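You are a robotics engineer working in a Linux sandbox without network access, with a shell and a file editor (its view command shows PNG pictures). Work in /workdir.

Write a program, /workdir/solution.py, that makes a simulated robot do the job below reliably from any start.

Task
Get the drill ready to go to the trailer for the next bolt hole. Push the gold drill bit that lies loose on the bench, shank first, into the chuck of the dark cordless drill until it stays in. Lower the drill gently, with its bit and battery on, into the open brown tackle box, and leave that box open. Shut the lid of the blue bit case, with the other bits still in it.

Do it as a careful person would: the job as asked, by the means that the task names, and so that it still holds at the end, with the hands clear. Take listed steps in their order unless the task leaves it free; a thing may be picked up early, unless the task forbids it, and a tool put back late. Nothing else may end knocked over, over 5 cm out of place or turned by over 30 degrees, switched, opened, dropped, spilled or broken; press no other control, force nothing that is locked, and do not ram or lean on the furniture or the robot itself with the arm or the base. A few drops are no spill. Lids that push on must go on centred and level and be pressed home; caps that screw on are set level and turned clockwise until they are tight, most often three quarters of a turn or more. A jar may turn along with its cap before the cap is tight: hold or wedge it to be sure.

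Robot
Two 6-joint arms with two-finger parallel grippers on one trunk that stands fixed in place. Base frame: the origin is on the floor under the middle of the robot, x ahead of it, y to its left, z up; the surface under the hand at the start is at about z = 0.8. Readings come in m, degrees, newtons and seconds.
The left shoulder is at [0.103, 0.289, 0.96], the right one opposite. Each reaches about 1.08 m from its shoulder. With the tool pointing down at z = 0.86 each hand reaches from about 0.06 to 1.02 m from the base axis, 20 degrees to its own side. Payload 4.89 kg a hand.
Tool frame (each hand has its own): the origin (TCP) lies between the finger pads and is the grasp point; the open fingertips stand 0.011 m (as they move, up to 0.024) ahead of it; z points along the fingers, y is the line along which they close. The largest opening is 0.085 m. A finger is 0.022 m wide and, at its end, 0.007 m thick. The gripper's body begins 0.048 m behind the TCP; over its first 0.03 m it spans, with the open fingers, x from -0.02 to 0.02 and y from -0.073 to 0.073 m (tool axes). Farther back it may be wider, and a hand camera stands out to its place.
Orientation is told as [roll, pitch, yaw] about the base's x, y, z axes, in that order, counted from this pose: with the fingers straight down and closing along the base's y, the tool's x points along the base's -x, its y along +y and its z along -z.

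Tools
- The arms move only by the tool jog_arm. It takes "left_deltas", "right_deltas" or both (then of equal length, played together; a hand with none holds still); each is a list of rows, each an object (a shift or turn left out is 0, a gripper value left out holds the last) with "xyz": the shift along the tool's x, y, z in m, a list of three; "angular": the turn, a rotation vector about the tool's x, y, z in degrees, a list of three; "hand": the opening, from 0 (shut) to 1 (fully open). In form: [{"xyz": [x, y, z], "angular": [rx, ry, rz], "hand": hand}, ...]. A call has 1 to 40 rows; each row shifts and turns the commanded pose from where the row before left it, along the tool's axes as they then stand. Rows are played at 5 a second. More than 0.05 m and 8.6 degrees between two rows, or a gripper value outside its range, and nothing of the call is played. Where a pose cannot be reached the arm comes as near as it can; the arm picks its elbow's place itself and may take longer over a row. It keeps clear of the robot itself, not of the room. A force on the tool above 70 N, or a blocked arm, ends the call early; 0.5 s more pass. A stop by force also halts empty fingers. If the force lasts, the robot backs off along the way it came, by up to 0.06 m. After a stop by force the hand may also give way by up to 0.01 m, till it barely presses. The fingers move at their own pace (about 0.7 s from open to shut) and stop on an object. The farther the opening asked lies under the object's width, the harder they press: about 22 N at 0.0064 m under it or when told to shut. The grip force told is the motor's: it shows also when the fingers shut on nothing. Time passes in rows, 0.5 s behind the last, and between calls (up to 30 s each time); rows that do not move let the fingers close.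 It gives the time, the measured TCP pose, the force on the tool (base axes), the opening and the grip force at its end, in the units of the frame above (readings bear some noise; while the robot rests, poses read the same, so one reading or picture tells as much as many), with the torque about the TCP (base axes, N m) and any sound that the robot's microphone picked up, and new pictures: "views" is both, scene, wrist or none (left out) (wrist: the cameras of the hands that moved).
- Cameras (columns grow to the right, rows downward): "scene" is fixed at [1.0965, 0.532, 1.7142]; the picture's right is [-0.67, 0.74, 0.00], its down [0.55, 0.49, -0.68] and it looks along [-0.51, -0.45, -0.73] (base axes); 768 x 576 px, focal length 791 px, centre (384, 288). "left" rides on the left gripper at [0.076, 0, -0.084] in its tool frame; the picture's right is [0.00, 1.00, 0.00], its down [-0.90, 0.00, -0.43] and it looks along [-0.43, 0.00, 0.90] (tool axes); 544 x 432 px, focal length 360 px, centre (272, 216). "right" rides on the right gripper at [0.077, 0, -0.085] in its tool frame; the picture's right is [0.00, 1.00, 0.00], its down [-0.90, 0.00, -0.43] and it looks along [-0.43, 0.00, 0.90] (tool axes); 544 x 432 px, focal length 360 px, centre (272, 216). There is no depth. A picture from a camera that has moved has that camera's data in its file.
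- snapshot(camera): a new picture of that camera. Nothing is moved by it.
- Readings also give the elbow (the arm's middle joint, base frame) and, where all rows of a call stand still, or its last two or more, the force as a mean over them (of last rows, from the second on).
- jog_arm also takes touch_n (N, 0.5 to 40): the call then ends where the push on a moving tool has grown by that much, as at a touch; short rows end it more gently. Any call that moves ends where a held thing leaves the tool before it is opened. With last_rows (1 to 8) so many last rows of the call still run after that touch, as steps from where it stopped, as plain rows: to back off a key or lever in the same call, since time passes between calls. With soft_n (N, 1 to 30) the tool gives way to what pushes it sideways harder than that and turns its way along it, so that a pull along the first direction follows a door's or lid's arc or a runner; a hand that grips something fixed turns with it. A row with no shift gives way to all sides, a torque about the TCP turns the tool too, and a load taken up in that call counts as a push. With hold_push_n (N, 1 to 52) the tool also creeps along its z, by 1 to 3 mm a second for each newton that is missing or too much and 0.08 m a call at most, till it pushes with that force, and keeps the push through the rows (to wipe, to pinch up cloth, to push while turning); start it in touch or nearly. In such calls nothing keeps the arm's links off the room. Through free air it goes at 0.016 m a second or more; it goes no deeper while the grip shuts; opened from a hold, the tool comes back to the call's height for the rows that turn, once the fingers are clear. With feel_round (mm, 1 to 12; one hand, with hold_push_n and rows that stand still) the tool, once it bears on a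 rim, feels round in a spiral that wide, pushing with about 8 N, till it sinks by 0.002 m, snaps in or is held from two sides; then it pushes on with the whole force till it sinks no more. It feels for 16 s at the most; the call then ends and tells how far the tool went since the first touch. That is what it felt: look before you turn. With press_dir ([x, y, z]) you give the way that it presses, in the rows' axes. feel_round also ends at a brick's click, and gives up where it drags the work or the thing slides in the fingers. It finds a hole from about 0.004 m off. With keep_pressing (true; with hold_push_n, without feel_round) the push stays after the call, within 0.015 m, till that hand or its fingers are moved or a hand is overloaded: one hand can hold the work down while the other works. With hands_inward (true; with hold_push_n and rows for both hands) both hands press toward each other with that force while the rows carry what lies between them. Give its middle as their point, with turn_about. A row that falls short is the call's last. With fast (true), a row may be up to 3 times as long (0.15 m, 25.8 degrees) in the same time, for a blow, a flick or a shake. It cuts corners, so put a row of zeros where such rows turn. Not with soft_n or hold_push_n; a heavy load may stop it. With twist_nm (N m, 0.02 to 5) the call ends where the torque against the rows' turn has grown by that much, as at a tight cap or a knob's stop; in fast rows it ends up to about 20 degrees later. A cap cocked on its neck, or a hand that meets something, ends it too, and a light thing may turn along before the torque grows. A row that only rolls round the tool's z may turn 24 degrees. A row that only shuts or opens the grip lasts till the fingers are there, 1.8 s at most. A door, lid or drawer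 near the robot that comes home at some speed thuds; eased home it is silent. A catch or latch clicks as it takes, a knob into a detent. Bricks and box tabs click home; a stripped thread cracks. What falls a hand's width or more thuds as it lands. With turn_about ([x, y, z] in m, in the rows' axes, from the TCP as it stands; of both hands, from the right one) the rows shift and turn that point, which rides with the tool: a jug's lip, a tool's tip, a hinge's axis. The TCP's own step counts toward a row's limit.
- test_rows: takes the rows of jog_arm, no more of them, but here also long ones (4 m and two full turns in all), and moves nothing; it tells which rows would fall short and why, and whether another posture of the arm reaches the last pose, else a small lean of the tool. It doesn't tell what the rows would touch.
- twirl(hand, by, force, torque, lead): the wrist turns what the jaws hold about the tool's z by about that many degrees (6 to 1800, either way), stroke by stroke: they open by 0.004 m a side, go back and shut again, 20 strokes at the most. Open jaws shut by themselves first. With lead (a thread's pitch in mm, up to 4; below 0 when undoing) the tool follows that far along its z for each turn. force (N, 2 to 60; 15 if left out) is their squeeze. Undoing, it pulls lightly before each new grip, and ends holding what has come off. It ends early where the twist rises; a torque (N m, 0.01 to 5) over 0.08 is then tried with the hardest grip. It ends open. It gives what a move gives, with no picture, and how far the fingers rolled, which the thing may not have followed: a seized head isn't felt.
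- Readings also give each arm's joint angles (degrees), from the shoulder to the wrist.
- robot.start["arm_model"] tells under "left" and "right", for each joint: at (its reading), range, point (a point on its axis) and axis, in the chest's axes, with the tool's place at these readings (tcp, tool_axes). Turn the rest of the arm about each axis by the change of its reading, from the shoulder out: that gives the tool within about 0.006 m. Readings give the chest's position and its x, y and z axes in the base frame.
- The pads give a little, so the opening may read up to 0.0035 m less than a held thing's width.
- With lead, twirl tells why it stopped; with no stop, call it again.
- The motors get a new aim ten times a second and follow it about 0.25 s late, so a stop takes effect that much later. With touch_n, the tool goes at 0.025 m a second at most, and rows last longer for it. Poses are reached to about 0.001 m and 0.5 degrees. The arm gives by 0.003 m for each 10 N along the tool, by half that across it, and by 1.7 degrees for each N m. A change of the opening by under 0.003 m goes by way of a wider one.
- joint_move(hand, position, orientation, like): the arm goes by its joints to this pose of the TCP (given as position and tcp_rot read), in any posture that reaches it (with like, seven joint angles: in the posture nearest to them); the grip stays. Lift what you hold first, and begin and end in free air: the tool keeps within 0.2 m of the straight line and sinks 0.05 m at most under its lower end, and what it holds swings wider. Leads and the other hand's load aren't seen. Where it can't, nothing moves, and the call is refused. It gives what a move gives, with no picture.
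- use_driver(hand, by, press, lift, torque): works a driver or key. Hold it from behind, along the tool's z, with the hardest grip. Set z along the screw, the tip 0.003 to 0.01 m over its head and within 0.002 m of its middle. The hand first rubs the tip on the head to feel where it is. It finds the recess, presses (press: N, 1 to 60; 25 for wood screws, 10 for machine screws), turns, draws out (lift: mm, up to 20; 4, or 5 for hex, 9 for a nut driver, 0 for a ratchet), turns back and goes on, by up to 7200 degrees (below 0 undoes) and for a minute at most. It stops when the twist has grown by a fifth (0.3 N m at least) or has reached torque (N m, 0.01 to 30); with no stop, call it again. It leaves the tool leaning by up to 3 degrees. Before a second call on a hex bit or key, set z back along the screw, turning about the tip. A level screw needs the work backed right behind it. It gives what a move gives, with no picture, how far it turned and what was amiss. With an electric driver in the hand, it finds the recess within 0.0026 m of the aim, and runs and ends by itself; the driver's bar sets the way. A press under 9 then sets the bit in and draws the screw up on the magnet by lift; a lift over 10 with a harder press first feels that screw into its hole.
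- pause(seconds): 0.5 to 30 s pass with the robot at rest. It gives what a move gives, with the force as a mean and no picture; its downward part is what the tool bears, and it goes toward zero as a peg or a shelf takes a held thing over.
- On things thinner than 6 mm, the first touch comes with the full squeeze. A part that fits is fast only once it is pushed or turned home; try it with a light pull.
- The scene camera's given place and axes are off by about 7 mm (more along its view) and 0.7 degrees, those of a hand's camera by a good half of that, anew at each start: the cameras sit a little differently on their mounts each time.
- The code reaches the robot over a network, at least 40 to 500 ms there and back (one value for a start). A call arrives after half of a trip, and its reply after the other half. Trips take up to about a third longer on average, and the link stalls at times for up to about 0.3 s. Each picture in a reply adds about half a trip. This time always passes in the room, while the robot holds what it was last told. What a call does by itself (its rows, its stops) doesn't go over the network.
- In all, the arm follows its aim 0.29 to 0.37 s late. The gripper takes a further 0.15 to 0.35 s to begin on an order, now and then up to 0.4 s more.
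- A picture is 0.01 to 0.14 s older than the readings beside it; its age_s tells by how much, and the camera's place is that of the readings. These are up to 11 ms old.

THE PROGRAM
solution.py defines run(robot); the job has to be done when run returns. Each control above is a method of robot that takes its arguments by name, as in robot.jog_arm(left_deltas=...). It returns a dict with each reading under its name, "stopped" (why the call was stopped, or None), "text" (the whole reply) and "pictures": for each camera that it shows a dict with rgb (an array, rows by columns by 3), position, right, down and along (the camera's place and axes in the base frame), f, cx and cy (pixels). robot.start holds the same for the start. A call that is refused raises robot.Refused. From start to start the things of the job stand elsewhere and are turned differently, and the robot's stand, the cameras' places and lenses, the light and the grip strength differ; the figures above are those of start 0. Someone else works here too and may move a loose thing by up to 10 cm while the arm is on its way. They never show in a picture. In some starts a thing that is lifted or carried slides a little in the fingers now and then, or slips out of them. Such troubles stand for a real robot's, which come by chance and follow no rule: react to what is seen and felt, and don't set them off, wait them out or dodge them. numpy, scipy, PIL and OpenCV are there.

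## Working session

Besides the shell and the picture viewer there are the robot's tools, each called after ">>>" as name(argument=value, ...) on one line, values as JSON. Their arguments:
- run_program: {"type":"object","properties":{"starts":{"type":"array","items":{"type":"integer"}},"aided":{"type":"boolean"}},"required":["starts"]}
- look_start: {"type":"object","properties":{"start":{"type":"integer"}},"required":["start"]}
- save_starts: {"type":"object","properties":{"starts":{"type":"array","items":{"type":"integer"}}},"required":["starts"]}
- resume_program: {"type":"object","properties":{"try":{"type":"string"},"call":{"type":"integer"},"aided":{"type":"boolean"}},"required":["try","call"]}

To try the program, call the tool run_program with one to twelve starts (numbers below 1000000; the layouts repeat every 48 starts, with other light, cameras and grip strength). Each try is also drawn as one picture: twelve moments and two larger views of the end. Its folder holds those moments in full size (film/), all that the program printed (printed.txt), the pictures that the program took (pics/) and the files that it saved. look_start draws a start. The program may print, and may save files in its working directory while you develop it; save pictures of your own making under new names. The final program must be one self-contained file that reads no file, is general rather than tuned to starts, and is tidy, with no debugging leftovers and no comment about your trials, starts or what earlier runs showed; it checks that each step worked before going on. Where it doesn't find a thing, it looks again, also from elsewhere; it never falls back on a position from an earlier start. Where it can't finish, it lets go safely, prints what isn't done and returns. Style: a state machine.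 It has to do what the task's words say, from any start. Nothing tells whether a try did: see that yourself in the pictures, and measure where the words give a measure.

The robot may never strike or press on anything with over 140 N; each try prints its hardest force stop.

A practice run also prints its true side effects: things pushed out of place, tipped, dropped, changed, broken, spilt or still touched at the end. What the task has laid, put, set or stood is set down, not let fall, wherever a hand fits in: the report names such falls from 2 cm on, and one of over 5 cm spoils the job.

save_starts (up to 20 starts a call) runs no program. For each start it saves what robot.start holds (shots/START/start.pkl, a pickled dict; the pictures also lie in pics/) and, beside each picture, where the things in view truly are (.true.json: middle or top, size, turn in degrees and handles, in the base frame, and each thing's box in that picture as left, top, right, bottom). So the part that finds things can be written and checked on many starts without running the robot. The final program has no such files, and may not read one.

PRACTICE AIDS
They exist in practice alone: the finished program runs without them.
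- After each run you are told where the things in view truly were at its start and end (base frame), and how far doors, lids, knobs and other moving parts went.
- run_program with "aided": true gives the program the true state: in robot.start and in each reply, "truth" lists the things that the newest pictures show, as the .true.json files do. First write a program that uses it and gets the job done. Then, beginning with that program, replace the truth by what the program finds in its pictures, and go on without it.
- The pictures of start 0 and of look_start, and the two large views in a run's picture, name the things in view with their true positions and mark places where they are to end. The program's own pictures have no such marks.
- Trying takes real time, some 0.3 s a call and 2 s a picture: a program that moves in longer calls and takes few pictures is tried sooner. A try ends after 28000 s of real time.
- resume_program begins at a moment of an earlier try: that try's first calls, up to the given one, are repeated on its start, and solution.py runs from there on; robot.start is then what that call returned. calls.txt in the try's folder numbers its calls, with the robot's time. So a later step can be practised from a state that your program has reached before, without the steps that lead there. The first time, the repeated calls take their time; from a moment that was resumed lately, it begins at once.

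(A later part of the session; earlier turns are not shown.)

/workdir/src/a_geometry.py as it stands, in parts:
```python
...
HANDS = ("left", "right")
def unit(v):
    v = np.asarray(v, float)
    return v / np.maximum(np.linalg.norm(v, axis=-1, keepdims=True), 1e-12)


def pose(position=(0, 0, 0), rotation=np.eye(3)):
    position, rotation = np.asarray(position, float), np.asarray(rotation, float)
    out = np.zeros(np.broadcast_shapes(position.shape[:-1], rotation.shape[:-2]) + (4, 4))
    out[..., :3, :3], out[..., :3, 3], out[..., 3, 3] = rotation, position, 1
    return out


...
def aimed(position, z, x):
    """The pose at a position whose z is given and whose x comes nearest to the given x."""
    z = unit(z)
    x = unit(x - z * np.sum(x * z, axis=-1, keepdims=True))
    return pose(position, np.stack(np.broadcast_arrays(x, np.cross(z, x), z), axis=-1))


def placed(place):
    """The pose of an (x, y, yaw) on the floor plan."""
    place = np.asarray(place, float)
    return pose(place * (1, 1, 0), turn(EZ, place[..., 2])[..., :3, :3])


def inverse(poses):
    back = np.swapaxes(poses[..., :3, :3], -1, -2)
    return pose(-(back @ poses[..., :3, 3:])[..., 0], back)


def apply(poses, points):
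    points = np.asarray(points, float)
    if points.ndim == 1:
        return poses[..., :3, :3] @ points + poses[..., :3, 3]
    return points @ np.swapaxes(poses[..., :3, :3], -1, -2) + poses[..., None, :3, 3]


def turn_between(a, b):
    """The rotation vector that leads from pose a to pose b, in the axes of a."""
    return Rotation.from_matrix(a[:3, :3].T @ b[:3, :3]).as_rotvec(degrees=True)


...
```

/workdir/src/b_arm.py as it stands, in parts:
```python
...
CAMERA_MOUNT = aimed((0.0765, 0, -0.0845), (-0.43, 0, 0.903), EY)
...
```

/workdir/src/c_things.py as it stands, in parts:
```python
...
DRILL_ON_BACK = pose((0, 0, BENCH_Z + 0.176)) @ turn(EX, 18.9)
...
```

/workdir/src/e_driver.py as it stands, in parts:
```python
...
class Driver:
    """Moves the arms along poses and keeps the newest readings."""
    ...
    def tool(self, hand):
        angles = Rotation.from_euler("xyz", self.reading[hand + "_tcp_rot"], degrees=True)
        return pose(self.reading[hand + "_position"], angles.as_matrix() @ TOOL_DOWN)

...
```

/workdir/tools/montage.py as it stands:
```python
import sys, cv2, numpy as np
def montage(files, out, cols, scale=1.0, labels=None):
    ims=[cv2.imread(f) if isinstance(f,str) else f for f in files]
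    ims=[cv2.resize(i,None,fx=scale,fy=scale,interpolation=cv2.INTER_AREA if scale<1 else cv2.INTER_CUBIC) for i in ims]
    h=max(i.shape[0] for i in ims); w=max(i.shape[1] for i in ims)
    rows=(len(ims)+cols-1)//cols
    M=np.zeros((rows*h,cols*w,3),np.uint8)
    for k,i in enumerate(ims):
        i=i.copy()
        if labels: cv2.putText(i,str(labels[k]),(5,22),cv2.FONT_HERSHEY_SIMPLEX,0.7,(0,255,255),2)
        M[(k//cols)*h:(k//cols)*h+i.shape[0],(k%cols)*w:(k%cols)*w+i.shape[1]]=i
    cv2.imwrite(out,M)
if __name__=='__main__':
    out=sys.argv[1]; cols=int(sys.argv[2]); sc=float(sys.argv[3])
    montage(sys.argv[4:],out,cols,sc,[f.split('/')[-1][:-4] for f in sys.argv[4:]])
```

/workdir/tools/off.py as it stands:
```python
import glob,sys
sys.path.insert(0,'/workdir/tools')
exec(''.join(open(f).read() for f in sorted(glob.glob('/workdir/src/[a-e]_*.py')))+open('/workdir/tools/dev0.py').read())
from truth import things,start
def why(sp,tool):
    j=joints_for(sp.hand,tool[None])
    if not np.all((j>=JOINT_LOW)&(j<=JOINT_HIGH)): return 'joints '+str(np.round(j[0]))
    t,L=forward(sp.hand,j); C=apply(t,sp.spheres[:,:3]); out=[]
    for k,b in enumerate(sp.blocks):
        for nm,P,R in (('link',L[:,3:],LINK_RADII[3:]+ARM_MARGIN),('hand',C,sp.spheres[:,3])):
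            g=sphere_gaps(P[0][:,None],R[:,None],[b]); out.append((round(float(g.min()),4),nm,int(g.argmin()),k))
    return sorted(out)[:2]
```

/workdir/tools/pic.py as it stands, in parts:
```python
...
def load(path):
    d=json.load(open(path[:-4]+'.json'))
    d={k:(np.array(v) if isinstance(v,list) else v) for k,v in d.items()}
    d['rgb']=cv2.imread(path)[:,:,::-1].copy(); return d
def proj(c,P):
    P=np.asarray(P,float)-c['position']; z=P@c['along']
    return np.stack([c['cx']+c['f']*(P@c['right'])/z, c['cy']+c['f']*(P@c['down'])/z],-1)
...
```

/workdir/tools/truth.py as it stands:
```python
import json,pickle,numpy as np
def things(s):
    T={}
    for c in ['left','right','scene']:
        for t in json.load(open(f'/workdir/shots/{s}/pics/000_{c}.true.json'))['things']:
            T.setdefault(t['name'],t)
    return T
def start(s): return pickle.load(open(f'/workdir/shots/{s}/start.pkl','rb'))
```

>>> run_program(starts=[49,52,53,54,55,56,57,58,59,73,76,78], aided=true)

```text
start 49: the program ran to its end; ended at 33 s after 17 calls; force stops 0; side effects: none; picture: runs/015_start49/film.png
truly, at the start (base frame, m): drill chuck middle [0.533, 0.186, 0.948], turned to -0.0 degrees (shut 0.0, open 360.0); black cordless drill middle [0.519, 0.154, 0.86], turned -23.0 degrees; tackle box top [0.747, -0.103, 0.804], turned -43.0 degrees; blue bit case lid middle [0.702, 0.316, 0.888], turned to 112.0 degrees (shut 0.0, open 112.0); drill speed switch middle [0.555, 0.238, 0.891], slid to 0.0 (shut 0.0, open 0.01); drill clutch ring middle [0.537, 0.197, 0.913], turned to 0.0 degrees (shut 0.0, open 120.0); drill direction switch middle [0.533, 0.175, 0.873], slid to 0.005 (shut -0.005, open 0.005); drill trigger middle [0.519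, 0.155, 0.886], slid to -0.0 (shut 0.0, open 0.008); drill battery middle [0.469, 0.038, 0.864], turned -23.0 degrees; tackle box lid middle [0.85, -0.201, 1.136], turned to 98.0 degrees (shut 0.0, open 98.0); large drill bit middle [0.47, -0.045, 0.805], turned -135.0 degrees
truly, at the end (base frame, m): drill chuck middle [0.533, 0.186, 0.948], turned to -0.0 degrees (shut 0.0, open 360.0); black cordless drill middle [0.519, 0.154, 0.86], turned -23.0 degrees; tackle box top [0.747, -0.103, 0.804], turned -43.0 degrees; blue bit case lid middle [0.702, 0.316, 0.888], turned to 112.0 degrees (shut 0.0, open 112.0)
truly, parts that move: drill chuck turns from 0 (shut) to 360 (open) degrees: -0 at the start, -0 to -0 on the way, -0 at the end; blue bit case lid turns from 0 (shut) to 112 (open) degrees: 112 at the start, 112 to 112 on the way, 112 at the end; drill speed switch slides from 0 (shut) to 10 (open) mm: 0 at the start, 0 to 0 on the way, 0 at the end; drill clutch ring turns from 0 (shut) to 120 (open) degrees: 0 at the start, 0 to 0 on the way, 0 at the end; drill direction switch slides from -5 (shut) to 5 (open) mm: 5 at the start, 5 to 5 on the way, 5 at the end; drill trigger slides from 0 (shut) to 8 (open) mm: -0 at the start, -0 to -0 on the way, -0 at the end; tackle box lid turns from 0 (shut) to 98 (open) degrees: 98 at the start, 98 to 98 on the way, 98 at the end
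off 0.0038 0.4

start 52: the program ran to its end; ended at 39 s after 17 calls; force stops 0; side effects: none; picture: runs/015_start52/film.png
truly, at the start (base frame, m): drill chuck middle [0.628, 0.216, 0.948], turned to -0.0 degrees (shut 0.0, open 360.0); black cordless drill middle [0.647, 0.188, 0.86], turned 35.0 degrees; tackle box top [0.909, -0.095, 0.804], turned -123.0 degrees; blue bit case lid middle [0.773, 0.316, 0.888], turned to 112.0 degrees (shut 0.0, open 112.0); drill clutch ring middle [0.621, 0.226, 0.913], turned to 0.0 degrees (shut 0.0, open 120.0); drill speed switch middle [0.595, 0.263, 0.891], slid to 0.0 (shut 0.0, open 0.01); drill trigger middle [0.647, 0.188, 0.886], slid to -0.0 (shut 0.0, open 0.008); drill direction switch middle [0.637, 0.211, 0.873], slid to 0.005 (shut -0.005, open 0.005); large drill bit middle [0.54, -0.045, 0.805], turned -135.0 degrees
truly, at the end (base frame, m): drill chuck middle [0.628, 0.216, 0.948], turned to -0.0 degrees (shut 0.0, open 360.0); black cordless drill middle [0.647, 0.188, 0.86], turned 35.0 degrees; tackle box top [0.909, -0.095, 0.804], turned -123.0 degrees; blue bit case lid middle [0.773, 0.316, 0.888], turned to 112.0 degrees (shut 0.0, open 112.0)
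truly, parts that move: drill chuck turns from 0 (shut) to 360 (open) degrees: -0 at the start, -0 to -0 on the way, -0 at the end; blue bit case lid turns from 0 (shut) to 112 (open) degrees: 112 at the start, 112 to 112 on the way, 112 at the end; drill clutch ring turns from 0 (shut) to 120 (open) degrees: 0 at the start, 0 to 0 on the way, 0 at the end; drill speed switch slides from 0 (shut) to 10 (open) mm: 0 at the start, 0 to 0 on the way, 0 at the end; drill trigger slides from 0 (shut) to 8 (open) mm: -0 at the start, -0 to -0 on the way, -0 at the end; drill direction switch slides from -5 (shut) to 5 (open) mm: 5 at the start, 5 to 5 on the way, 5 at the end; tackle box lid turns from 0 (shut) to 98 (open) degrees: 98 at the start, 98 to 98 on the way, 98 at the end
off 0.0035 0.2
off 0.0031 0.3

start 53: the program ran to its end; ended at 39 s after 17 calls; force stops 0; side effects: none; picture: runs/015_start53/film.png
truly, at the start (base frame, m): drill chuck middle [0.541, 0.116, 0.948], turned to -0.0 degrees (shut 0.0, open 360.0); black cordless drill middle [0.522, 0.088, 0.86], turned -33.0 degrees; blue bit case lid middle [0.702, 0.316, 0.888], turned to 112.0 degrees (shut 0.0, open 112.0); tackle box lid middle [0.629, -0.195, 1.136], turned to 98.0 degrees (shut 0.0, open 98.0); drill speed switch middle [0.573, 0.164, 0.891], slid to 0.0 (shut 0.0, open 0.01); drill clutch ring middle [0.548, 0.126, 0.913], turned to 0.0 degrees (shut 0.0, open 120.0); drill battery middle [0.453, -0.018, 0.864], turned -33.0 degrees; drill direction switch middle [0.54, 0.106, 0.873], slid to 0.005 (shut -0.005, open 0.005); drill trigger middle [0.523, 0.089, 0.886], slid to -0.0 (shut 0.0, open 0.008); thickest drill bit middle [0.736, 0.203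, 0.809], turned -135.0 degrees; thick drill bit middle [0.759, 0.219, 0.808], turned -135.0 degrees; blue bit case middle [0.776, 0.243, 0.811], turned -135.0 degrees; medium drill bit middle [0.785, 0.233, 0.807], turned -135.0 degrees; thin drill bit middle [0.807, 0.251, 0.806], turned -135.0 degrees; large drill bit middle [0.447, -0.068, 0.805], turned -134.0 degrees; thinnest drill bit middle [0.83, 0.267, 0.806], turned -135.0 degrees
truly, at the end (base frame, m): drill chuck middle [0.541, 0.116, 0.948], turned to -0.0 degrees (shut 0.0, open 360.0); black cordless drill middle [0.522, 0.088, 0.86], turned -33.0 degrees; tackle box top [0.763, -0.241, 0.804], turned 161.0 degrees; blue bit case lid middle [0.702, 0.316, 0.888], turned to 112.0 degrees (shut 0.0, open 112.0)
truly, parts that move: drill chuck turns from 0 (shut) to 360 (open) degrees: -0 at the start, -0 to -0 on the way, -0 at the end; blue bit case lid turns from 0 (shut) to 112 (open) degrees: 112 at the start, 112 to 112 on the way, 112 at the end; tackle box lid turns from 0 (shut) to 98 (open) degrees: 98 at the start, 98 to 98 on the way, 98 at the end; drill speed switch slides from 0 (shut) to 10 (open) mm: 0 at the start, 0 to 0 on the way, 0 at the end; drill clutch ring turns from 0 (shut) to 120 (open) degrees: 0 at the start, 0 to 0 on the way, 0 at the end; drill direction switch slides from -5 (shut) to 5 (open) mm: 5 at the start, 5 to 5 on the way, 5 at the end; drill trigger slides from 0 (shut) to 8 (open) mm: -0 at the start, -0 to -0 on the way, -0 at the end
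off 0.0038 0.5

start 54: the program ran to its end; ended at 34 s after 17 calls; force stops 0; side effects: none; picture: runs/015_start54/film.png
truly, at the start (base frame, m): drill chuck middle [0.435, 0.074, 0.948], turned to -0.0 degrees (shut 0.0, open 360.0); black cordless drill middle [0.462, 0.052, 0.86], turned 50.0 degrees; tackle box top [0.717, -0.206, 0.804], turned 127.0 degrees; blue bit case lid middle [0.702, 0.316, 0.888], turned to 112.0 degrees (shut 0.0, open 112.0); tackle box lid middle [0.631, -0.093, 1.136], turned to 98.0 degrees (shut 0.0, open 98.0); brown tackle box middle [0.715, -0.203, 0.895], turned 127.0 degrees; drill battery middle [0.559, -0.029, 0.864], turned 50.0 degrees; blue bit case middle [0.776, 0.243, 0.811], turned -135.0 degrees; thick drill bit middle [0.759, 0.219, 0.808], turned -135.0 degrees; thickest drill bit middle [0.736, 0.203, 0.809], turned -135.0 degrees; medium drill bit middle [0.785, 0.233, 0.807], turned -135.0 degrees; thin drill bit middle [0.807, 0.251, 0.806], turned -135.0 degrees; drill trigger middle [0.461, 0.053, 0.886], slid to -0.0 (shut 0.0, open 0.008); large drill bit middle [0.47, -0.045, 0.805], turned -135.0 degrees; thinnest drill bit middle [0.83, 0.267, 0.806], turned -135.0 degrees; drill clutch ring middle [0.426, 0.082, 0.913], turned to 0.0 degrees (shut 0.0, open 120.0)
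truly, at the end (base frame, m): drill chuck middle [0.435, 0.074, 0.948], turned to -0.0 degrees (shut 0.0, open 360.0); black cordless drill middle [0.462, 0.052, 0.86], turned 50.0 degrees; blue bit case lid middle [0.702, 0.316, 0.888], turned to 112.0 degrees (shut 0.0, open 112.0)
truly, parts that move: drill chuck turns from 0 (shut) to 360 (open) degrees: -0 at the start, -0 to -0 on the way, -0 at the end; blue bit case lid turns from 0 (shut) to 112 (open) degrees: 112 at the start, 112 to 112 on the way, 112 at the end; tackle box lid turns from 0 (shut) to 98 (open) degrees: 98 at the start, 98 to 98 on the way, 98 at the end; drill trigger slides from 0 (shut) to 8 (open) mm: -0 at the start, -0 to -0 on the way, -0 at the end; drill clutch ring turns from 0 (shut) to 120 (open) degrees: 0 at the start, 0 to 0 on the way, 0 at the end; drill direction switch slides from -5 (shut) to 5 (open) mm: 5 at the start, 5 to 5 on the way, 5 at the end
off 0.0045 0.3

start 55: the program ran to its end; ended at 35 s after 17 calls; force stops 0; side effects: none; picture: runs/015_start55/film.png
truly, at the start (base frame, m): drill chuck middle [0.594, 0.055, 0.948], turned to -0.0 degrees (shut 0.0, open 360.0); black cordless drill middle [0.582, 0.023, 0.86], turned -20.0 degrees; tackle box top [0.746, -0.261, 0.804], turned 54.0 degrees; blue bit case lid middle [0.702, 0.246, 0.888], turned to 112.0 degrees (shut 0.0, open 112.0); tackle box lid middle [0.829, -0.145, 1.136], turned to 98.0 degrees (shut 0.0, open 98.0); drill speed switch middle [0.613, 0.109, 0.891], slid to 0.0 (shut 0.0, open 0.01); drill clutch ring middle [0.598, 0.066, 0.913], turned to 0.0 degrees (shut 0.0, open 120.0); drill battery middle [0.539, -0.096, 0.864], turned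 -20.0 degrees; drill direction switch middle [0.595, 0.044, 0.873], slid to 0.005 (shut -0.005, open 0.005); drill trigger middle [0.582, 0.024, 0.886], slid to -0.0 (shut 0.0, open 0.008); brown tackle box middle [0.748, -0.258, 0.895], turned 54.0 degrees; large drill bit middle [0.47, -0.116, 0.805], turned -135.0 degrees; thickest drill bit middle [0.736, 0.132, 0.809], turned -135.0 degrees; thick drill bit middle [0.759, 0.149, 0.808], turned -135.0 degrees; blue bit case middle [0.776, 0.172, 0.811], turned -135.0 degrees; medium drill bit middle [0.785, 0.163, 0.807], turned -135.0 degrees
truly, at the end (base frame, m): drill chuck middle [0.594, 0.055, 0.948], turned to -0.0 degrees (shut 0.0, open 360.0); black cordless drill middle [0.582, 0.023, 0.86], turned -20.0 degrees; tackle box top [0.746, -0.261, 0.804], turned 54.0 degrees; blue bit case lid middle [0.702, 0.246, 0.888], turned to 112.0 degrees (shut 0.0, open 112.0)
truly, parts that move: drill chuck turns from 0 (shut) to 360 (open) degrees: -0 at the start, -0 to -0 on the way, -0 at the end; blue bit case lid turns from 0 (shut) to 112 (open) degrees: 112 at the start, 112 to 112 on the way, 112 at the end; tackle box lid turns from 0 (shut) to 98 (open) degrees: 98 at the start, 98 to 98 on the way, 98 at the end; drill speed switch slides from 0 (shut) to 10 (open) mm: 0 at the start, 0 to 0 on the way, 0 at the end; drill clutch ring turns from 0 (shut) to 120 (open) degrees: 0 at the start, 0 to 0 on the way, 0 at the end; drill direction switch slides from -5 (shut) to 5 (open) mm: 5 at the start, 5 to 5 on the way, 5 at the end; drill trigger slides from 0 (shut) to 8 (open) mm: -0 at the start, -0 to -0 on the way, -0 at the end
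off 0.0034 0.3

start 56: the program ran to its end; ended at 34 s after 17 calls; force stops 0; side effects: none; picture: runs/015_start56/film.png
truly, at the start (base frame, m): drill chuck middle [0.54, 0.303, 0.948], turned to -0.0 degrees (shut 0.0, open 360.0); black cordless drill middle [0.535, 0.269, 0.86], turned -9.0 degrees; blue bit case lid middle [0.702, 0.316, 0.888], turned to 112.0 degrees (shut 0.0, open 112.0); drill clutch ring middle [0.542, 0.315, 0.913], turned to 0.0 degrees (shut 0.0, open 120.0); drill speed switch middle [0.549, 0.359, 0.891], slid to 0.0 (shut 0.0, open 0.01); drill trigger middle [0.535, 0.27, 0.886], slid to -0.0 (shut 0.0, open 0.008); drill direction switch middle [0.544, 0.292, 0.873], slid to 0.005 (shut -0.005, open 0.005); drill battery middle [0.516, 0.144, 0.864], turned -9.0 degrees; thickest drill bit middle [0.736, 0.203, 0.809], turned -135.0 degrees; thick drill bit middle [0.759, 0.219, 0.808], turned -135.0 degrees; large drill bit middle [0.47, -0.045, 0.805], turned -135.0 degrees; blue bit case middle [0.776, 0.243, 0.811], turned -135.0 degrees; medium drill bit middle [0.785, 0.233, 0.807], turned -135.0 degrees; thin drill bit middle [0.807, 0.251, 0.806], turned -135.0 degrees; thinnest drill bit middle [0.83, 0.267, 0.806], turned -135.0 degrees
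truly, at the end (base frame, m): drill chuck middle [0.54, 0.303, 0.948], turned to -0.0 degrees (shut 0.0, open 360.0); black cordless drill middle [0.535, 0.269, 0.86], turned -9.0 degrees; tackle box top [0.865, -0.193, 0.804], turned 23.0 degrees; blue bit case lid middle [0.702, 0.316, 0.888], turned to 112.0 degrees (shut 0.0, open 112.0)
truly, parts that move: drill chuck turns from 0 (shut) to 360 (open) degrees: -0 at the start, -0 to -0 on the way, -0 at the end; blue bit case lid turns from 0 (shut) to 112 (open) degrees: 112 at the start, 112 to 112 on the way, 112 at the end; drill clutch ring turns from 0 (shut) to 120 (open) degrees: 0 at the start, 0 to 0 on the way, 0 at the end; drill speed switch slides from 0 (shut) to 10 (open) mm: 0 at the start, 0 to 0 on the way, 0 at the end; drill trigger slides from 0 (shut) to 8 (open) mm: -0 at the start, -0 to -0 on the way, -0 at the end; drill direction switch slides from -5 (shut) to 5 (open) mm: 5 at the start, 5 to 5 on the way, 5 at the end
off 0.0031 0.3
off 0.0035 0.5

start 57: the program ran to its end; ended at 40 s after 17 calls; force stops 0; side effects: none; picture: runs/015_start57/film.png
truly, at the start (base frame, m): drill chuck middle [0.484, 0.163, 0.948], turned to -0.0 degrees (shut 0.0, open 360.0); black cordless drill middle [0.483, 0.129, 0.86], turned -1.0 degrees; tackle box top [0.796, -0.158, 0.804], turned 158.0 degrees; blue bit case lid middle [0.667, 0.352, 0.888], turned to 112.0 degrees (shut 0.0, open 112.0); tackle box lid middle [0.665, -0.105, 1.136], turned to 98.0 degrees (shut 0.0, open 98.0); brown tackle box middle [0.793, -0.157, 0.895], turned 158.0 degrees; drill battery middle [0.482, 0.002, 0.864], turned -1.0 degrees; drill speed switch middle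 [0.485, 0.22, 0.891], slid to 0.0 (shut 0.0, open 0.01); drill clutch ring middle [0.484, 0.175, 0.913], turned to 0.0 degrees (shut 0.0, open 120.0); large drill bit middle [0.434, -0.01, 0.805], turned -135.0 degrees
truly, at the end (base frame, m): drill chuck middle [0.484, 0.163, 0.948], turned to -0.0 degrees (shut 0.0, open 360.0); black cordless drill middle [0.483, 0.129, 0.86], turned -1.0 degrees; tackle box top [0.796, -0.158, 0.804], turned 158.0 degrees; blue bit case lid middle [0.667, 0.352, 0.888], turned to 112.0 degrees (shut 0.0, open 112.0)
truly, parts that move: drill chuck turns from 0 (shut) to 360 (open) degrees: -0 at the start, -0 to -0 on the way, -0 at the end; blue bit case lid turns from 0 (shut) to 112 (open) degrees: 112 at the start, 112 to 112 on the way, 112 at the end; tackle box lid turns from 0 (shut) to 98 (open) degrees: 98 at the start, 98 to 98 on the way, 98 at the end; drill speed switch slides from 0 (shut) to 10 (open) mm: 0 at the start, 0 to 0 on the way, 0 at the end; drill clutch ring turns from 0 (shut) to 120 (open) degrees: 0 at the start, 0 to 0 on the way, 0 at the end
off 0.0032 0.2

start 58: the program ran to its end; ended at 40 s after 17 calls; force stops 0; side effects: none; picture: runs/015_start58/film.png
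truly, at the start (base frame, m): drill chuck middle [0.524, 0.097, 0.948], turned to -0.0 degrees (shut 0.0, open 360.0); black cordless drill middle [0.55, 0.075, 0.86], turned 48.0 degrees; tackle box top [0.854, -0.206, 0.804], turned -6.0 degrees; blue bit case lid middle [0.702, 0.316, 0.888], turned to 112.0 degrees (shut 0.0, open 112.0); drill battery middle [0.645, -0.009, 0.864], turned 48.0 degrees; drill trigger middle [0.549, 0.075, 0.886], slid to -0.0 (shut 0.0, open 0.008); drill clutch ring middle [0.515, 0.105, 0.913], turned to 0.0 degrees (shut 0.0, open 120.0); drill direction switch middle [0.535, 0.095, 0.873], slid to 0.005 (shut -0.005, open 0.005); drill speed switch middle [0.482, 0.135, 0.891], slid to 0.0 (shut 0.0, open 0.01); large drill bit middle [0.47, -0.045, 0.805], turned -135.0 degrees; brown tackle box middle [0.857, -0.206, 0.895], turned -6.0 degrees
truly, at the end (base frame, m): drill chuck middle [0.524, 0.097, 0.948], turned to -0.0 degrees (shut 0.0, open 360.0); black cordless drill middle [0.55, 0.075, 0.86], turned 48.0 degrees; tackle box top [0.854, -0.206, 0.804], turned -6.0 degrees; blue bit case lid middle [0.702, 0.316, 0.888], turned to 112.0 degrees (shut 0.0, open 112.0)
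truly, parts that move: drill chuck turns from 0 (shut) to 360 (open) degrees: -0 at the start, -0 to -0 on the way, -0 at the end; blue bit case lid turns from 0 (shut) to 112 (open) degrees: 112 at the start, 112 to 112 on the way, 112 at the end; drill trigger slides from 0 (shut) to 8 (open) mm: -0 at the start, -0 to -0 on the way, -0 at the end; drill clutch ring turns from 0 (shut) to 120 (open) degrees: 0 at the start, 0 to 0 on the way, 0 at the end; drill direction switch slides from -5 (shut) to 5 (open) mm: 5 at the start, 5 to 5 on the way, 5 at the end; drill speed switch slides from 0 (shut) to 10 (open) mm: 0 at the start, 0 to 0 on the way, 0 at the end

start 59: the program ran to its end; ended at 39 s after 17 calls; force stops 0; side effects: none; picture: runs/015_start59/film.png
truly, at the start (base frame, m): drill chuck middle [0.928, 0.081, 0.948], turned to -0.0 degrees (shut 0.0, open 360.0); black cordless drill middle [0.9, 0.102, 0.86], turned -127.0 degrees; tackle box top [0.731, -0.205, 0.804], turned 105.0 degrees; blue bit case lid middle [0.667, 0.352, 0.888], turned to 112.0 degrees (shut 0.0, open 112.0); tackle box lid middle [0.695, -0.068, 1.136], turned to 98.0 degrees (shut 0.0, open 98.0); brown tackle box middle [0.73, -0.201, 0.895], turned 105.0 degrees; thickest drill bit middle [0.701, 0.238, 0.809], turned -135.0 degrees; thick drill bit middle [0.724, 0.255, 0.808], turned -135.0 degrees; blue bit case middle [0.74, 0.278, 0.811], turned -135.0 degrees; medium drill bit middle [0.75, 0.269, 0.807], turned -135.0 degrees; large drill bit middle [0.434, -0.01, 0.805], turned -135.0 degrees
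truly, at the end (base frame, m): drill chuck middle [0.928, 0.081, 0.948], turned to -0.0 degrees (shut 0.0, open 360.0); black cordless drill middle [0.9, 0.102, 0.86], turned -127.0 degrees; tackle box top [0.731, -0.205, 0.804], turned 105.0 degrees; blue bit case lid middle [0.667, 0.352, 0.888], turned to 112.0 degrees (shut 0.0, open 112.0)
truly, parts that move: drill chuck turns from 0 (shut) to 360 (open) degrees: -0 at the start, -0 to -0 on the way, -0 at the end; blue bit case lid turns from 0 (shut) to 112 (open) degrees: 112 at the start, 112 to 112 on the way, 112 at the end; tackle box lid turns from 0 (shut) to 98 (open) degrees: 98 at the start, 98 to 98 on the way, 98 at the end
off 0.0043 0.1
off 0.0035 0.4
off 0.0042 0.4
off 0.0043 0.4
off 0.0041 0.4

start 73: the program ran to its end; ended at 34 s after 17 calls; force stops 0; side effects: none; picture: runs/015_start73/film.png
truly, at the start (base frame, m): drill chuck middle [0.704, -0.072, 0.828], turned to -6.3 degrees (shut 0.0, open 360.0); black cordless drill middle [0.704, 0.023, 0.832], turned -140.0 degrees; tackle box top [0.832, -0.237, 0.804], turned -89.0 degrees; blue bit case lid middle [0.702, 0.317, 0.888], turned to 111.9 degrees (shut 0.0, open 112.0); tackle box lid middle [0.833, -0.379, 1.136], turned to 98.0 degrees (shut 0.0, open 98.0); drill speed switch middle [0.63, -0.039, 0.826], slid to 0.0 (shut 0.0, open 0.01); large drill bit middle [0.47, -0.045, 0.805], turned -135.0 degrees; drill clutch ring middle [0.68, -0.043, 0.828], turned to 0.0 degrees (shut 0.0, open 120.0); drill direction switch middle [0.686, 0.002, 0.835], slid to 0.005 (shut -0.005, open 0.005); brown tackle box middle [0.832, -0.241, 0.895], turned -89.0 degrees; drill trigger middle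 [0.713, -0.002, 0.831], slid to -0.0 (shut 0.0, open 0.008)
truly, at the end (base frame, m): drill chuck middle [0.704, -0.072, 0.828], turned to -6.3 degrees (shut 0.0, open 360.0); black cordless drill middle [0.704, 0.023, 0.832], turned -140.0 degrees; tackle box top [0.832, -0.237, 0.804], turned -89.0 degrees; blue bit case lid middle [0.702, 0.317, 0.888], turned to 111.9 degrees (shut 0.0, open 112.0)
truly, parts that move: drill chuck turns from 0 (shut) to 360 (open) degrees: -6.3 at the start, -6.3 to -6.3 on the way, -6.3 at the end; blue bit case lid turns from 0 (shut) to 112 (open) degrees: 111.9 at the start, 111.9 to 111.9 on the way, 111.9 at the end; tackle box lid turns from 0 (shut) to 98 (open) degrees: 98 at the start, 98 to 98 on the way, 98 at the end; drill speed switch slides from 0 (shut) to 10 (open) mm: 0 at the start, 0 to 0 on the way, 0 at the end; drill clutch ring turns from 0 (shut) to 120 (open) degrees: 0 at the start, 0 to 0 on the way, 0 at the end; drill direction switch slides from -5 (shut) to 5 (open) mm: 5 at the start, 5 to 5 on the way, 5 at the end; drill trigger slides from 0 (shut) to 8 (open) mm: -0 at the start, -0 to -0 on the way, -0 at the end
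off 0.0042 0.3
off 0.0035 0.3
off 0.0041 0.3
off 0.0048 0.1

start 76: the program ran to its end; ended at 35 s after 17 calls; force stops 0; side effects: none; picture: runs/015_start76/film.png
truly, at the start (base frame, m): drill chuck middle [0.558, 0.042, 0.828], turned to 1.4 degrees (shut 0.0, open 360.0); black cordless drill middle [0.613, 0.12, 0.832], turned -175.0 degrees; tackle box top [0.78, -0.165, 0.804], turned 120.0 degrees; blue bit case lid middle [0.703, 0.387, 0.888], turned to 111.9 degrees (shut 0.0, open 112.0); tackle box lid middle [0.709, -0.042, 1.136], turned to 98.0 degrees (shut 0.0, open 98.0); brown tackle box middle [0.778, -0.161, 0.895], turned 120.0 degrees; drill speed switch middle [0.516, 0.111, 0.826], slid to 0.0 (shut 0.0, open 0.01); drill direction switch middle [0.585, 0.113, 0.835], slid to 0.005 (shut -0.005, open 0.005); drill battery middle [0.734, 0.086, 0.838], turned -175.0 degrees; large drill bit middle [0.47, 0.025, 0.805], turned -135.0 degrees; drill clutch ring middle [0.555, 0.079, 0.828], turned to 0.0 degrees (shut 0.0, open 120.0); drill trigger middle [0.605, 0.094, 0.831], slid to -0.0 (shut 0.0, open 0.008)
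truly, at the end (base frame, m): drill chuck middle [0.558, 0.042, 0.828], turned to 1.4 degrees (shut 0.0, open 360.0); black cordless drill middle [0.613, 0.12, 0.832], turned -175.0 degrees; tackle box top [0.78, -0.165, 0.804], turned 120.0 degrees; blue bit case lid middle [0.703, 0.387, 0.888], turned to 111.9 degrees (shut 0.0, open 112.0)
truly, parts that move: drill chuck turns from 0 (shut) to 360 (open) degrees: 1.4 at the start, 1.4 to 1.4 on the way, 1.4 at the end; blue bit case lid turns from 0 (shut) to 112 (open) degrees: 111.9 at the start, 111.9 to 111.9 on the way, 111.9 at the end; tackle box lid turns from 0 (shut) to 98 (open) degrees: 98 at the start, 98 to 98 on the way, 98 at the end; drill speed switch slides from 0 (shut) to 10 (open) mm: 0 at the start, 0 to 0 on the way, 0 at the end; drill direction switch slides from -5 (shut) to 5 (open) mm: 5 at the start, 5 to 5 on the way, 5 at the end; drill clutch ring turns from 0 (shut) to 120 (open) degrees: 0 at the start, 0 to 0 on the way, 0 at the end; drill trigger slides from 0 (shut) to 8 (open) mm: -0 at the start, -0 to -0 on the way, -0 at the end

start 78: the program ran to its end; ended at 36 s after 17 calls; force stops 0; side effects: none; picture: runs/015_start78/film.png
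truly, at the start (base frame, m): drill chuck middle [0.517, 0.112, 0.828], turned to 1.4 degrees (shut 0.0, open 360.0); black cordless drill middle [0.602, 0.155, 0.832], turned 157.0 degrees; tackle box top [0.952, -0.154, 0.804], turned 25.0 degrees; blue bit case lid middle [0.773, 0.316, 0.888], turned to 112.0 degrees (shut 0.0, open 112.0); large drill bit middle [0.54, -0.045, 0.805], turned -135.0 degrees; drill speed switch middle [0.513, 0.193, 0.826], slid to 0.0 (shut 0.0, open 0.01); drill direction switch middle [0.575, 0.162, 0.835], slid to 0.0049 (shut -0.005, open 0.005); drill clutch ring middle [0.532, 0.146, 0.828], turned to 0.0 degrees (shut 0.0, open 120.0); drill trigger middle [0.584, 0.136, 0.831], slid to -0.0 (shut 0.0, open 0.008); drill battery middle [0.693, 0.067, 0.838], turned 157.0 degrees; thickest drill bit middle [0.807, 0.203, 0.809], turned -135.0 degrees; thick drill bit middle [0.83, 0.219, 0.808], turned -135.0 degrees; blue bit case middle [0.847, 0.243, 0.811], turned -135.0 degrees
truly, at the end (base frame, m): drill chuck middle [0.517, 0.112, 0.828], turned to 1.4 degrees (shut 0.0, open 360.0); black cordless drill middle [0.602, 0.155, 0.832], turned 157.0 degrees; tackle box top [0.952, -0.154, 0.804], turned 25.0 degrees; blue bit case lid middle [0.773, 0.316, 0.888], turned to 112.0 degrees (shut 0.0, open 112.0)
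truly, parts that move: drill chuck turns from 0 (shut) to 360 (open) degrees: 1.4 at the start, 1.4 to 1.4 on the way, 1.4 at the end; blue bit case lid turns from 0 (shut) to 112 (open) degrees: 112 at the start, 112 to 112 on the way, 112 at the end; drill speed switch slides from 0 (shut) to 10 (open) mm: 0 at the start, 0 to 0 on the way, 0 at the end; drill direction switch slides from -5 (shut) to 5 (open) mm: 4.9 at the start, 4.9 to 4.9 on the way, 4.9 at the end; drill clutch ring turns from 0 (shut) to 120 (open) degrees: 0 at the start, 0 to 0 on the way, 0 at the end; drill trigger slides from 0 (shut) to 8 (open) mm: -0 at the start, -0 to -0 on the way, -0 at the end
off 0.0036 0.3
off 0.0031 0.5
```

```bash
cd /workdir; cat > tools/data.py <<'E'
import pickle,glob,cv2,numpy as np
def load_log(d):
    L=pickle.load(open(d+'/log.pkl','rb'))
    for e in L:
        if 'png' in e: e['pic']['rgb']=cv2.imdecode(e['png'],cv2.IMREAD_COLOR)
    return L
def all_truth(L):
    T={}
    for e in L:
        for t in e.get('truth') or []: T.setdefault(t['name'],t)
    return T
E
python3 - <<'E'
exec(open('/workdir/tools/off.py').read())
from data import *
from montage import montage
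np.set_printoptions(precision=2,suppress=True,linewidth=150)
ims=[]
for s in (53,73,59):
    L=load_log(f'runs/015_start{s}')
    ims+=[e['pic']['rgb'][:,:,::-1] for e in L[3:] if e['camera']!='scene']
    for e in L:
        if e['camera']=='scene': continue
        p=e['pic']; M=inverse(e['tools'][e['camera']])@pose(p['position'],np.column_stack([p['right'],p['down'],p['along']]))
        if s!=59: print(s,e['camera'],M[:3,3]*1000,turn_between(CAMERA_MOUNT,M),p['age_s'])
montage(ims,'tmp/m.png',6,0.6)
for k,v in all_truth(L).items():
    if 'box' in k or 'case' in k: print(v)
E
```

```text
53 right [ 75.9  -0.6 -84.7] [ 0.05 -0.04  0.03] 0.04
53 left [ 76.8  -0.8 -84.6] [ 0.08 -0.07  0.03] 0.025
53 left [ 76.14  -0.49 -84.53] [ 0.03 -0.06 -0.04] 0.027
53 right [ 76.21  -0.79 -84.7 ] [ 0.15 -0.02  0.11] 0.049
53 left [ 75.78  -0.16 -84.63] [-0.04 -0.09 -0.01] 0.041
53 left [ 76.78  -1.04 -84.64] [ 0.07 -0.05  0.03] 0.038
53 right [ 77.38  -0.98 -84.73] [-0.01  0.08  0.13] 0.036
53 right [ 75.61  -0.38 -84.83] [ 0.07 -0.05  0.03] 0.029
73 right [ 77.5   0.7 -84.6] [-0.04 -0.1   0.03] 0.083
73 left [ 76.9   0.7 -84.6] [-0.04 -0.12  0.03] 0.076
73 left [ 77.61   0.6  -84.56] [-0.1 -0.1 -0. ] 0.089
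73 right [ 76.99   1.17 -84.47] [ 0.01 -0.08  0.07] 0.095
73 left [ 77.89   0.46 -84.54] [-0.14 -0.09  0.05] 0.098
73 left [ 76.62   0.94 -84.53] [-0.05 -0.11  0.05] 0.08
73 right [ 76.31   0.94 -84.7 ] [ 0.06 -0.09  0.03] 0.074
73 right [ 77.54   0.59 -84.74] [-0.02 -0.13 -0.04] 0.067
{'name': 'tackle box', 'top': [0.731, -0.205, 0.804], 'size': [0.22, 0.26], 'yaw': 105.0}
{'name': 'blue bit case lid', 'centre': [0.667, 0.352, 0.888], 'handles': [[0.648, 0.371, 0.959]], 'moves': 'turns', 'axis': [-0.71, -0.71, 0.0], 'pivot': [0.691, 0.327, 0.82], 'now': 112.0, 'shut_open': [0.0, 112.0]}
{'name': 'tackle box lid', 'centre': [0.695, -0.068, 1.136], 'handles': [[0.691, -0.05, 1.273]], 'moves': 'turns', 'axis': [-0.97, -0.25, 0.0], 'pivot': [0.698, -0.079, 1.005], 'now': 98.0, 'shut_open': [0.0, 98.0]}
{'name': 'brown tackle box', 'centre': [0.73, -0.201, 0.895], 'size': [0.268, 0.3, 0.19], 'yaw': 105.0, 'tilt': 0, 'foot_top_z': [0.8, 0.99]}
{'name': 'blue bit case', 'centre': [0.74, 0.278, 0.811], 'size': [0.17, 0.146, 0.023], 'yaw': -135.0, 'tilt': 0, 'foot_top_z': [0.8, 0.823]}
```

View /workdir/tmp/m.png

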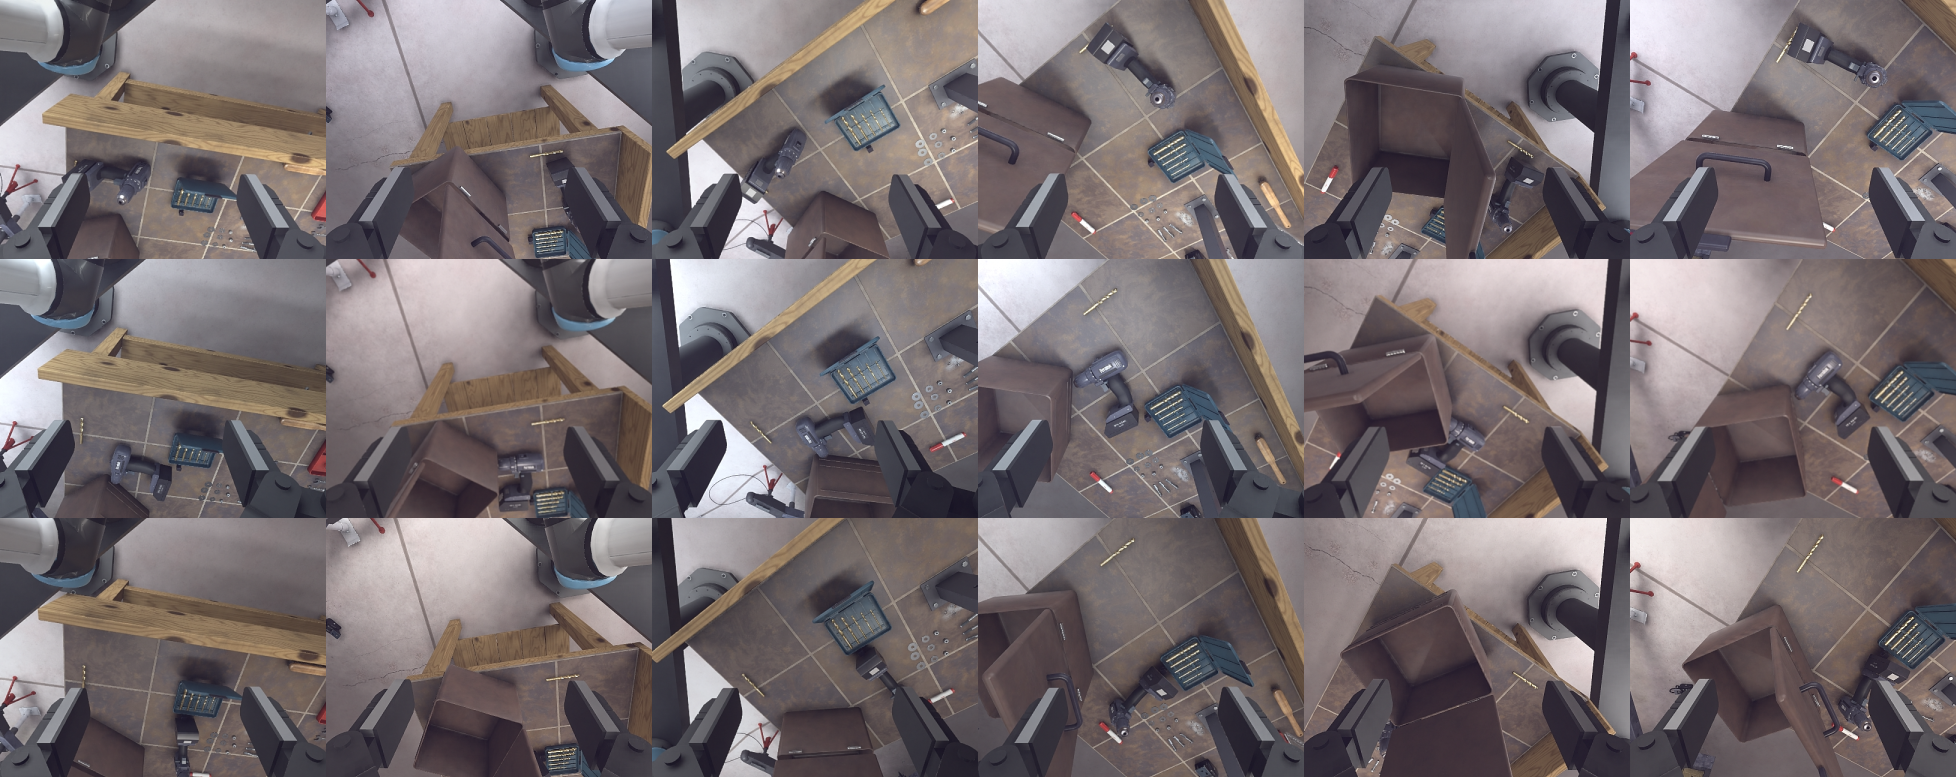

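```bash
cd /workdir; python3 - <<'E'
exec(open('/workdir/tools/off.py').read())
from data import *
np.set_printoptions(precision=2,suppress=True,linewidth=150)
cam=lambda p:pose(p['position'],np.column_stack([p['right'],p['down'],p['along']]))
Ms={h:[] for h in HANDS}
class R: pass
for s in range(48):
    r=R(); r.start=start(s); d=Driver(r)
    for h in HANDS:
        M=inverse(d.tool(h))@cam(r.start['pictures'][h]); Ms[h].append([*M[:3,3]*1000,*turn_between(CAMERA_MOUNT,M)])
for h in HANDS: print(h,np.mean(Ms[h],0),np.std(Ms[h],0))
for s in (53,73,59,56):
    L=load_log(f'runs/015_start{s}')
    for h in HANDS:
      for e in L:
        if e['camera']!=h: continue
        t=cam(e['pic'])@inverse(CAMERA_MOUNT); r=e['tools'][h]
        print(s,h,(r[:3,3]-t[:3,3])*1000, t[:3,:3]@turn_between(t,r))
E
```

```text
left [ 76.87   0.09 -84.62  -0.02  -0.01  -0.03] [0.53 0.52 0.21 0.05 0.05 0.05]
right [ 76.93  -0.02 -84.68  -0.02  -0.    -0.02] [0.76 0.68 0.32 0.05 0.05 0.05]
53 left [0.42 0.95 0.01] [ 0.05 -0.08  0.06]
53 left [0.08 0.66 0.01] [ 0.04 -0.07 -0.01]
53 left [ 0.18  0.83 -0.19] [ 0.06 -0.08  0.03]
53 left [ 0.18  1.19 -0.04] [ 0.04 -0.06  0.05]
53 right [-0.52  0.7  -0.12] [ 0.03 -0.05  0.04]
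53 right [-0.57  0.69  0.  ] [ 0.07 -0.14  0.11]
53 right [-0.74  1.01 -0.24] [-0.03 -0.12  0.08]
53 right [-0.68  0.62 -0.25] [ 0.02 -0.07  0.05]
73 left [ 0.35 -0.44 -0.15] [0.1  0.04 0.08]
73 left [ 0.56 -0.89 -0.21] [0.13 0.03 0.04]
73 left [-0.06 -1.21 -0.22] [ 0.15 -0.03  0.08]
73 left [ 0.18 -0.68 -0.1 ] [0.07 0.06 0.09]
73 right [ 0.94 -0.48 -0.16] [0.08 0.04 0.07]
73 right [ 0.98 -0.51  0.05] [0.04 0.01 0.09]
73 right [ 0.72 -0.23 -0.13] [0.07 0.05 0.07]
73 right [ 0.93 -0.54 -0.27] [ 0.13 -0.    0.02]
59 left [ 1.03  0.15 -0.16] [-0.06  0.05 -0.04]
59 left [ 0.46 -0.35 -0.24] [-0.04 -0.03 -0.1 ]
59 left [ 0.51 -0.48 -0.05] [ 0.01  0.03 -0.02]
59 left [ 0.67 -0.35 -0.15] [-0.02  0.04 -0.04]
59 right [ 0.41  0.78 -0.38] [-0.04  0.06 -0.03]
59 right [ 0.63  0.7  -0.28] [-0.1   0.   -0.07]
59 right [ 0.5   0.68 -0.42] [-0.07  0.1  -0.  ]
59 right [0.54 0.52 0.01] [-0.04 -0.   -0.05]
56 left [-0.13  0.55 -0.13] [-0.01  0.02  0.05]
56 left [0.17 0.3  0.01] [ 0.03 -0.02  0.05]
56 left [-0.17 -0.31  0.16] [0.02 0.01 0.03]
56 left [ 0.12  0.64 -0.07] [ 0.02 -0.02  0.01]
56 right [-0.43  0.12 -0.43] [-0.02  0.02  0.04]
56 right [-0.53  0.51 -0.2 ] [-0.08 -0.02  0.03]
56 right [-0.92  0.23 -0.16] [-0.04  0.01  0.08]
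56 right [-0.54  0.52 -0.33] [ 0.   -0.01  0.05]
```

```bash
cd /workdir; cat > tools/vt.py <<'E'
exec(open('/workdir/tools/off.py').read())
from data import *
from montage import montage
np.set_printoptions(precision=2,suppress=True,linewidth=160)
def true_world(T):
    W={}
    B=T.get('tackle box')
    if B: W['box']=placed([*B['top'][:2],B['yaw']])
    L=T['blue bit case lid']; W['case']=placed([*L['pivot'][:2],np.degrees(np.arctan2(L['axis'][0],-L['axis'][1]))]); W['lid']=L['now']
    W['bench']=np.array([L['pivot'][0]-0.7262+0.252,L['pivot'][1]-0.2922+0.086,45])
    c=T['drill chuck']; a=unit(c['axis']); m=np.array(c['pivot']); D=T['black cordless drill']
    if a[2]>0.5: W['drill']=placed([m[0],m[1],np.degrees(np.arctan2(a[0],-a[1]))])@DRILL_ON_BACK
    else:
        y=m-np.array(D['centre']); y=unit(y-a*(y@a)); W['drill']=aimed(m,a,np.cross(y,a))
    if 'large drill bit' in T: b=T['large drill bit']; W['bit']=(np.array(b['centre']),b['yaw'])
    return W
E
python3 - <<'E'
exec(open('/workdir/tools/vt.py').read())
from pic import proj
for s in (53,73,76,78):
    L=load_log(f'runs/015_start{s}'); T=all_truth(L); W=true_world(T)
    print(s,T['drill chuck'],T['black cordless drill']); print(W['drill'], W['case'][:2,:2])
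    g=np.array([[u,v,0.8] for u in np.arange(0.05,0.7,0.02) for v in np.arange(-0.35,-0.03,0.02)]); P=apply(placed(W['bench']),g)
    if s<75:
      for e in L:
        uv=proj(e['pic'],P).astype(int); im=e['pic']['rgb']; ok=(uv>=0).all(1)&(uv[:,0]<im.shape[1])&(uv[:,1]<(290 if im.shape[0]<500 else 576))
        print(e['camera'],ok.sum(),np.median(im[uv[ok,1],uv[ok,0]],0) if ok.any() else 0,im.reshape(-1,3).mean(0),im.min(),im.max(), np.median(im[400:,:40].reshape(-1,3),0))
E
```

```text
53 {'name': 'drill chuck', 'centre': [0.541, 0.116, 0.948], 'moves': 'turns', 'axis': [-0.18, -0.27, 0.95], 'pivot': [0.536, 0.109, 0.976], 'now': -0.0, 'shut_open': [0.0, 360.0]} {'name': 'black cordless drill', 'centre': [0.522, 0.088, 0.86], 'size': [0.062, 0.184, 0.156], 'yaw': -33.0, 'tilt': 19, 'foot_top_z': [0.756, 0.963]}
[[ 0.83  0.52 -0.18  0.54]
 [-0.55  0.79 -0.27  0.11]
 [ 0.    0.32  0.95  0.98]
 [ 0.    0.    0.    1.  ]] [[ 0.71  0.71]
 [-0.71  0.71]]
scene 402 [100.  93.  99.] [115.39 106.61 109.91] 5 255 [117. 102.  99.]
right 302 [98. 88. 91.] [113.6  105.3  110.47] 4 255 [67. 66. 77.]
left 325 [117. 111. 109.] [119.7  110.37 107.44] 14 255 [60. 59. 69.]
left 262 [116.5 105.5 102. ] [128.69 119.59 118.05] 19 255 [ 96.  98. 105.]
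right 70 [95.  85.  87.5] [124.54 116.84 122.37] 0 255 [64. 61. 74.]
scene 402 [102.5  93.  100. ] [123.54 115.07 117.97] 8 255 [117. 102.  99.]
left 495 [124. 120. 118.] [125.8  117.77 118.23] 20 255 [ 91.  93. 101.]
left 469 [124. 115. 117.] [133.29 123.48 123.36] 19 255 [70. 69. 79.]
right 70 [69.  61.  70.5] [106.41  98.77 104.89] 1 255 [46. 42. 56.]
right 474 [118. 109. 112.] [131.03 121.77 127.21] 4 255 [79. 78. 91.]
73 {'name': 'drill chuck', 'centre': [0.704, -0.072, 0.828], 'moves': 'turns', 'axis': [0.64, -0.77, 0.0], 'pivot': [0.723, -0.094, 0.828], 'now': -6.3, 'shut_open': [0.0, 360.0]} {'name': 'black cordless drill', 'centre': [0.704, 0.023, 0.832], 'size': [0.062, 0.184, 0.156], 'yaw': -140.0, 'tilt': 90, 'foot_top_z': [0.796, 0.868]}
[[-0.05 -0.77  0.64  0.72]
 [-0.04 -0.64 -0.77 -0.09]
 [ 1.   -0.07  0.    0.83]
 [ 0.    0.    0.    1.  ]] [[ 0.71  0.71]
 [-0.71  0.71]]
scene 500 [115.5 106.  108. ] [130.24 122.84 126.12] 3 255 [67. 54. 60.]
right 175 [106.  90.  89.] [120.49 107.51 109.65] 20 252 [62. 58. 66.]
left 380 [129. 124. 129.] [123.18 117.87 121.56] 15 255 [67. 68. 80.]
left 258 [108. 101. 104.] [114.86 109.76 111.92] 11 255 [ 87.  91. 101.]
right 69 [106.  90.  88.] [121.38 109.65 110.73] 20 238 [58. 53. 61.]
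scene 500 [116. 106. 108.] [135.31 128.29 131.41] 8 255 [68. 54. 60.]
left 497 [117. 112. 116.] [117.51 113.54 118.81] 11 255 [ 91.  96. 105.]
left 467 [115. 110. 112.] [120.49 115.28 119.77] 13 255 [65. 66. 78.]
right 74 [117.  101.5 101. ] [120.82 108.56 111.22] 22 255 [49. 43. 55.]
right 471 [107.  94.  95.] [123.53 110.94 112.8 ] 22 255 [69. 66. 73.]
76 {'name': 'drill chuck', 'centre': [0.558, 0.042, 0.828], 'moves': 'turns', 'axis': [0.08, -1.0, 0.0], 'pivot': [0.561, 0.013, 0.828], 'now': 1.4, 'shut_open': [0.0, 360.0]} {'name': 'black cordless drill', 'centre': [0.613, 0.12, 0.832], 'size': [0.062, 0.184, 0.156], 'yaw': -175.0, 'tilt': 90, 'foot_top_z': [0.796, 0.868]}
[[-0.07 -0.99  0.08  0.56]
 [-0.01 -0.08 -1.    0.01]
 [ 1.   -0.07  0.    0.83]
 [ 0.    0.    0.    1.  ]] [[ 0.71  0.7 ]
 [-0.7   0.71]]
78 {'name': 'drill chuck', 'centre': [0.517, 0.112, 0.828], 'moves': 'turns', 'axis': [-0.4, -0.92, 0.0], 'pivot': [0.506, 0.085, 0.828], 'now': 1.4, 'shut_open': [0.0, 360.0]} {'name': 'black cordless drill', 'centre': [0.602, 0.155, 0.832], 'size': [0.062, 0.184, 0.156], 'yaw': 157.0, 'tilt': 90, 'foot_top_z': [0.796, 0.868]}
[[-0.06 -0.92 -0.4   0.51]
 [ 0.03  0.4  -0.92  0.09]
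 [ 1.   -0.07  0.    0.83]
 [ 0.    0.    0.    1.  ]] [[ 0.71  0.71]
 [-0.71  0.71]]
```

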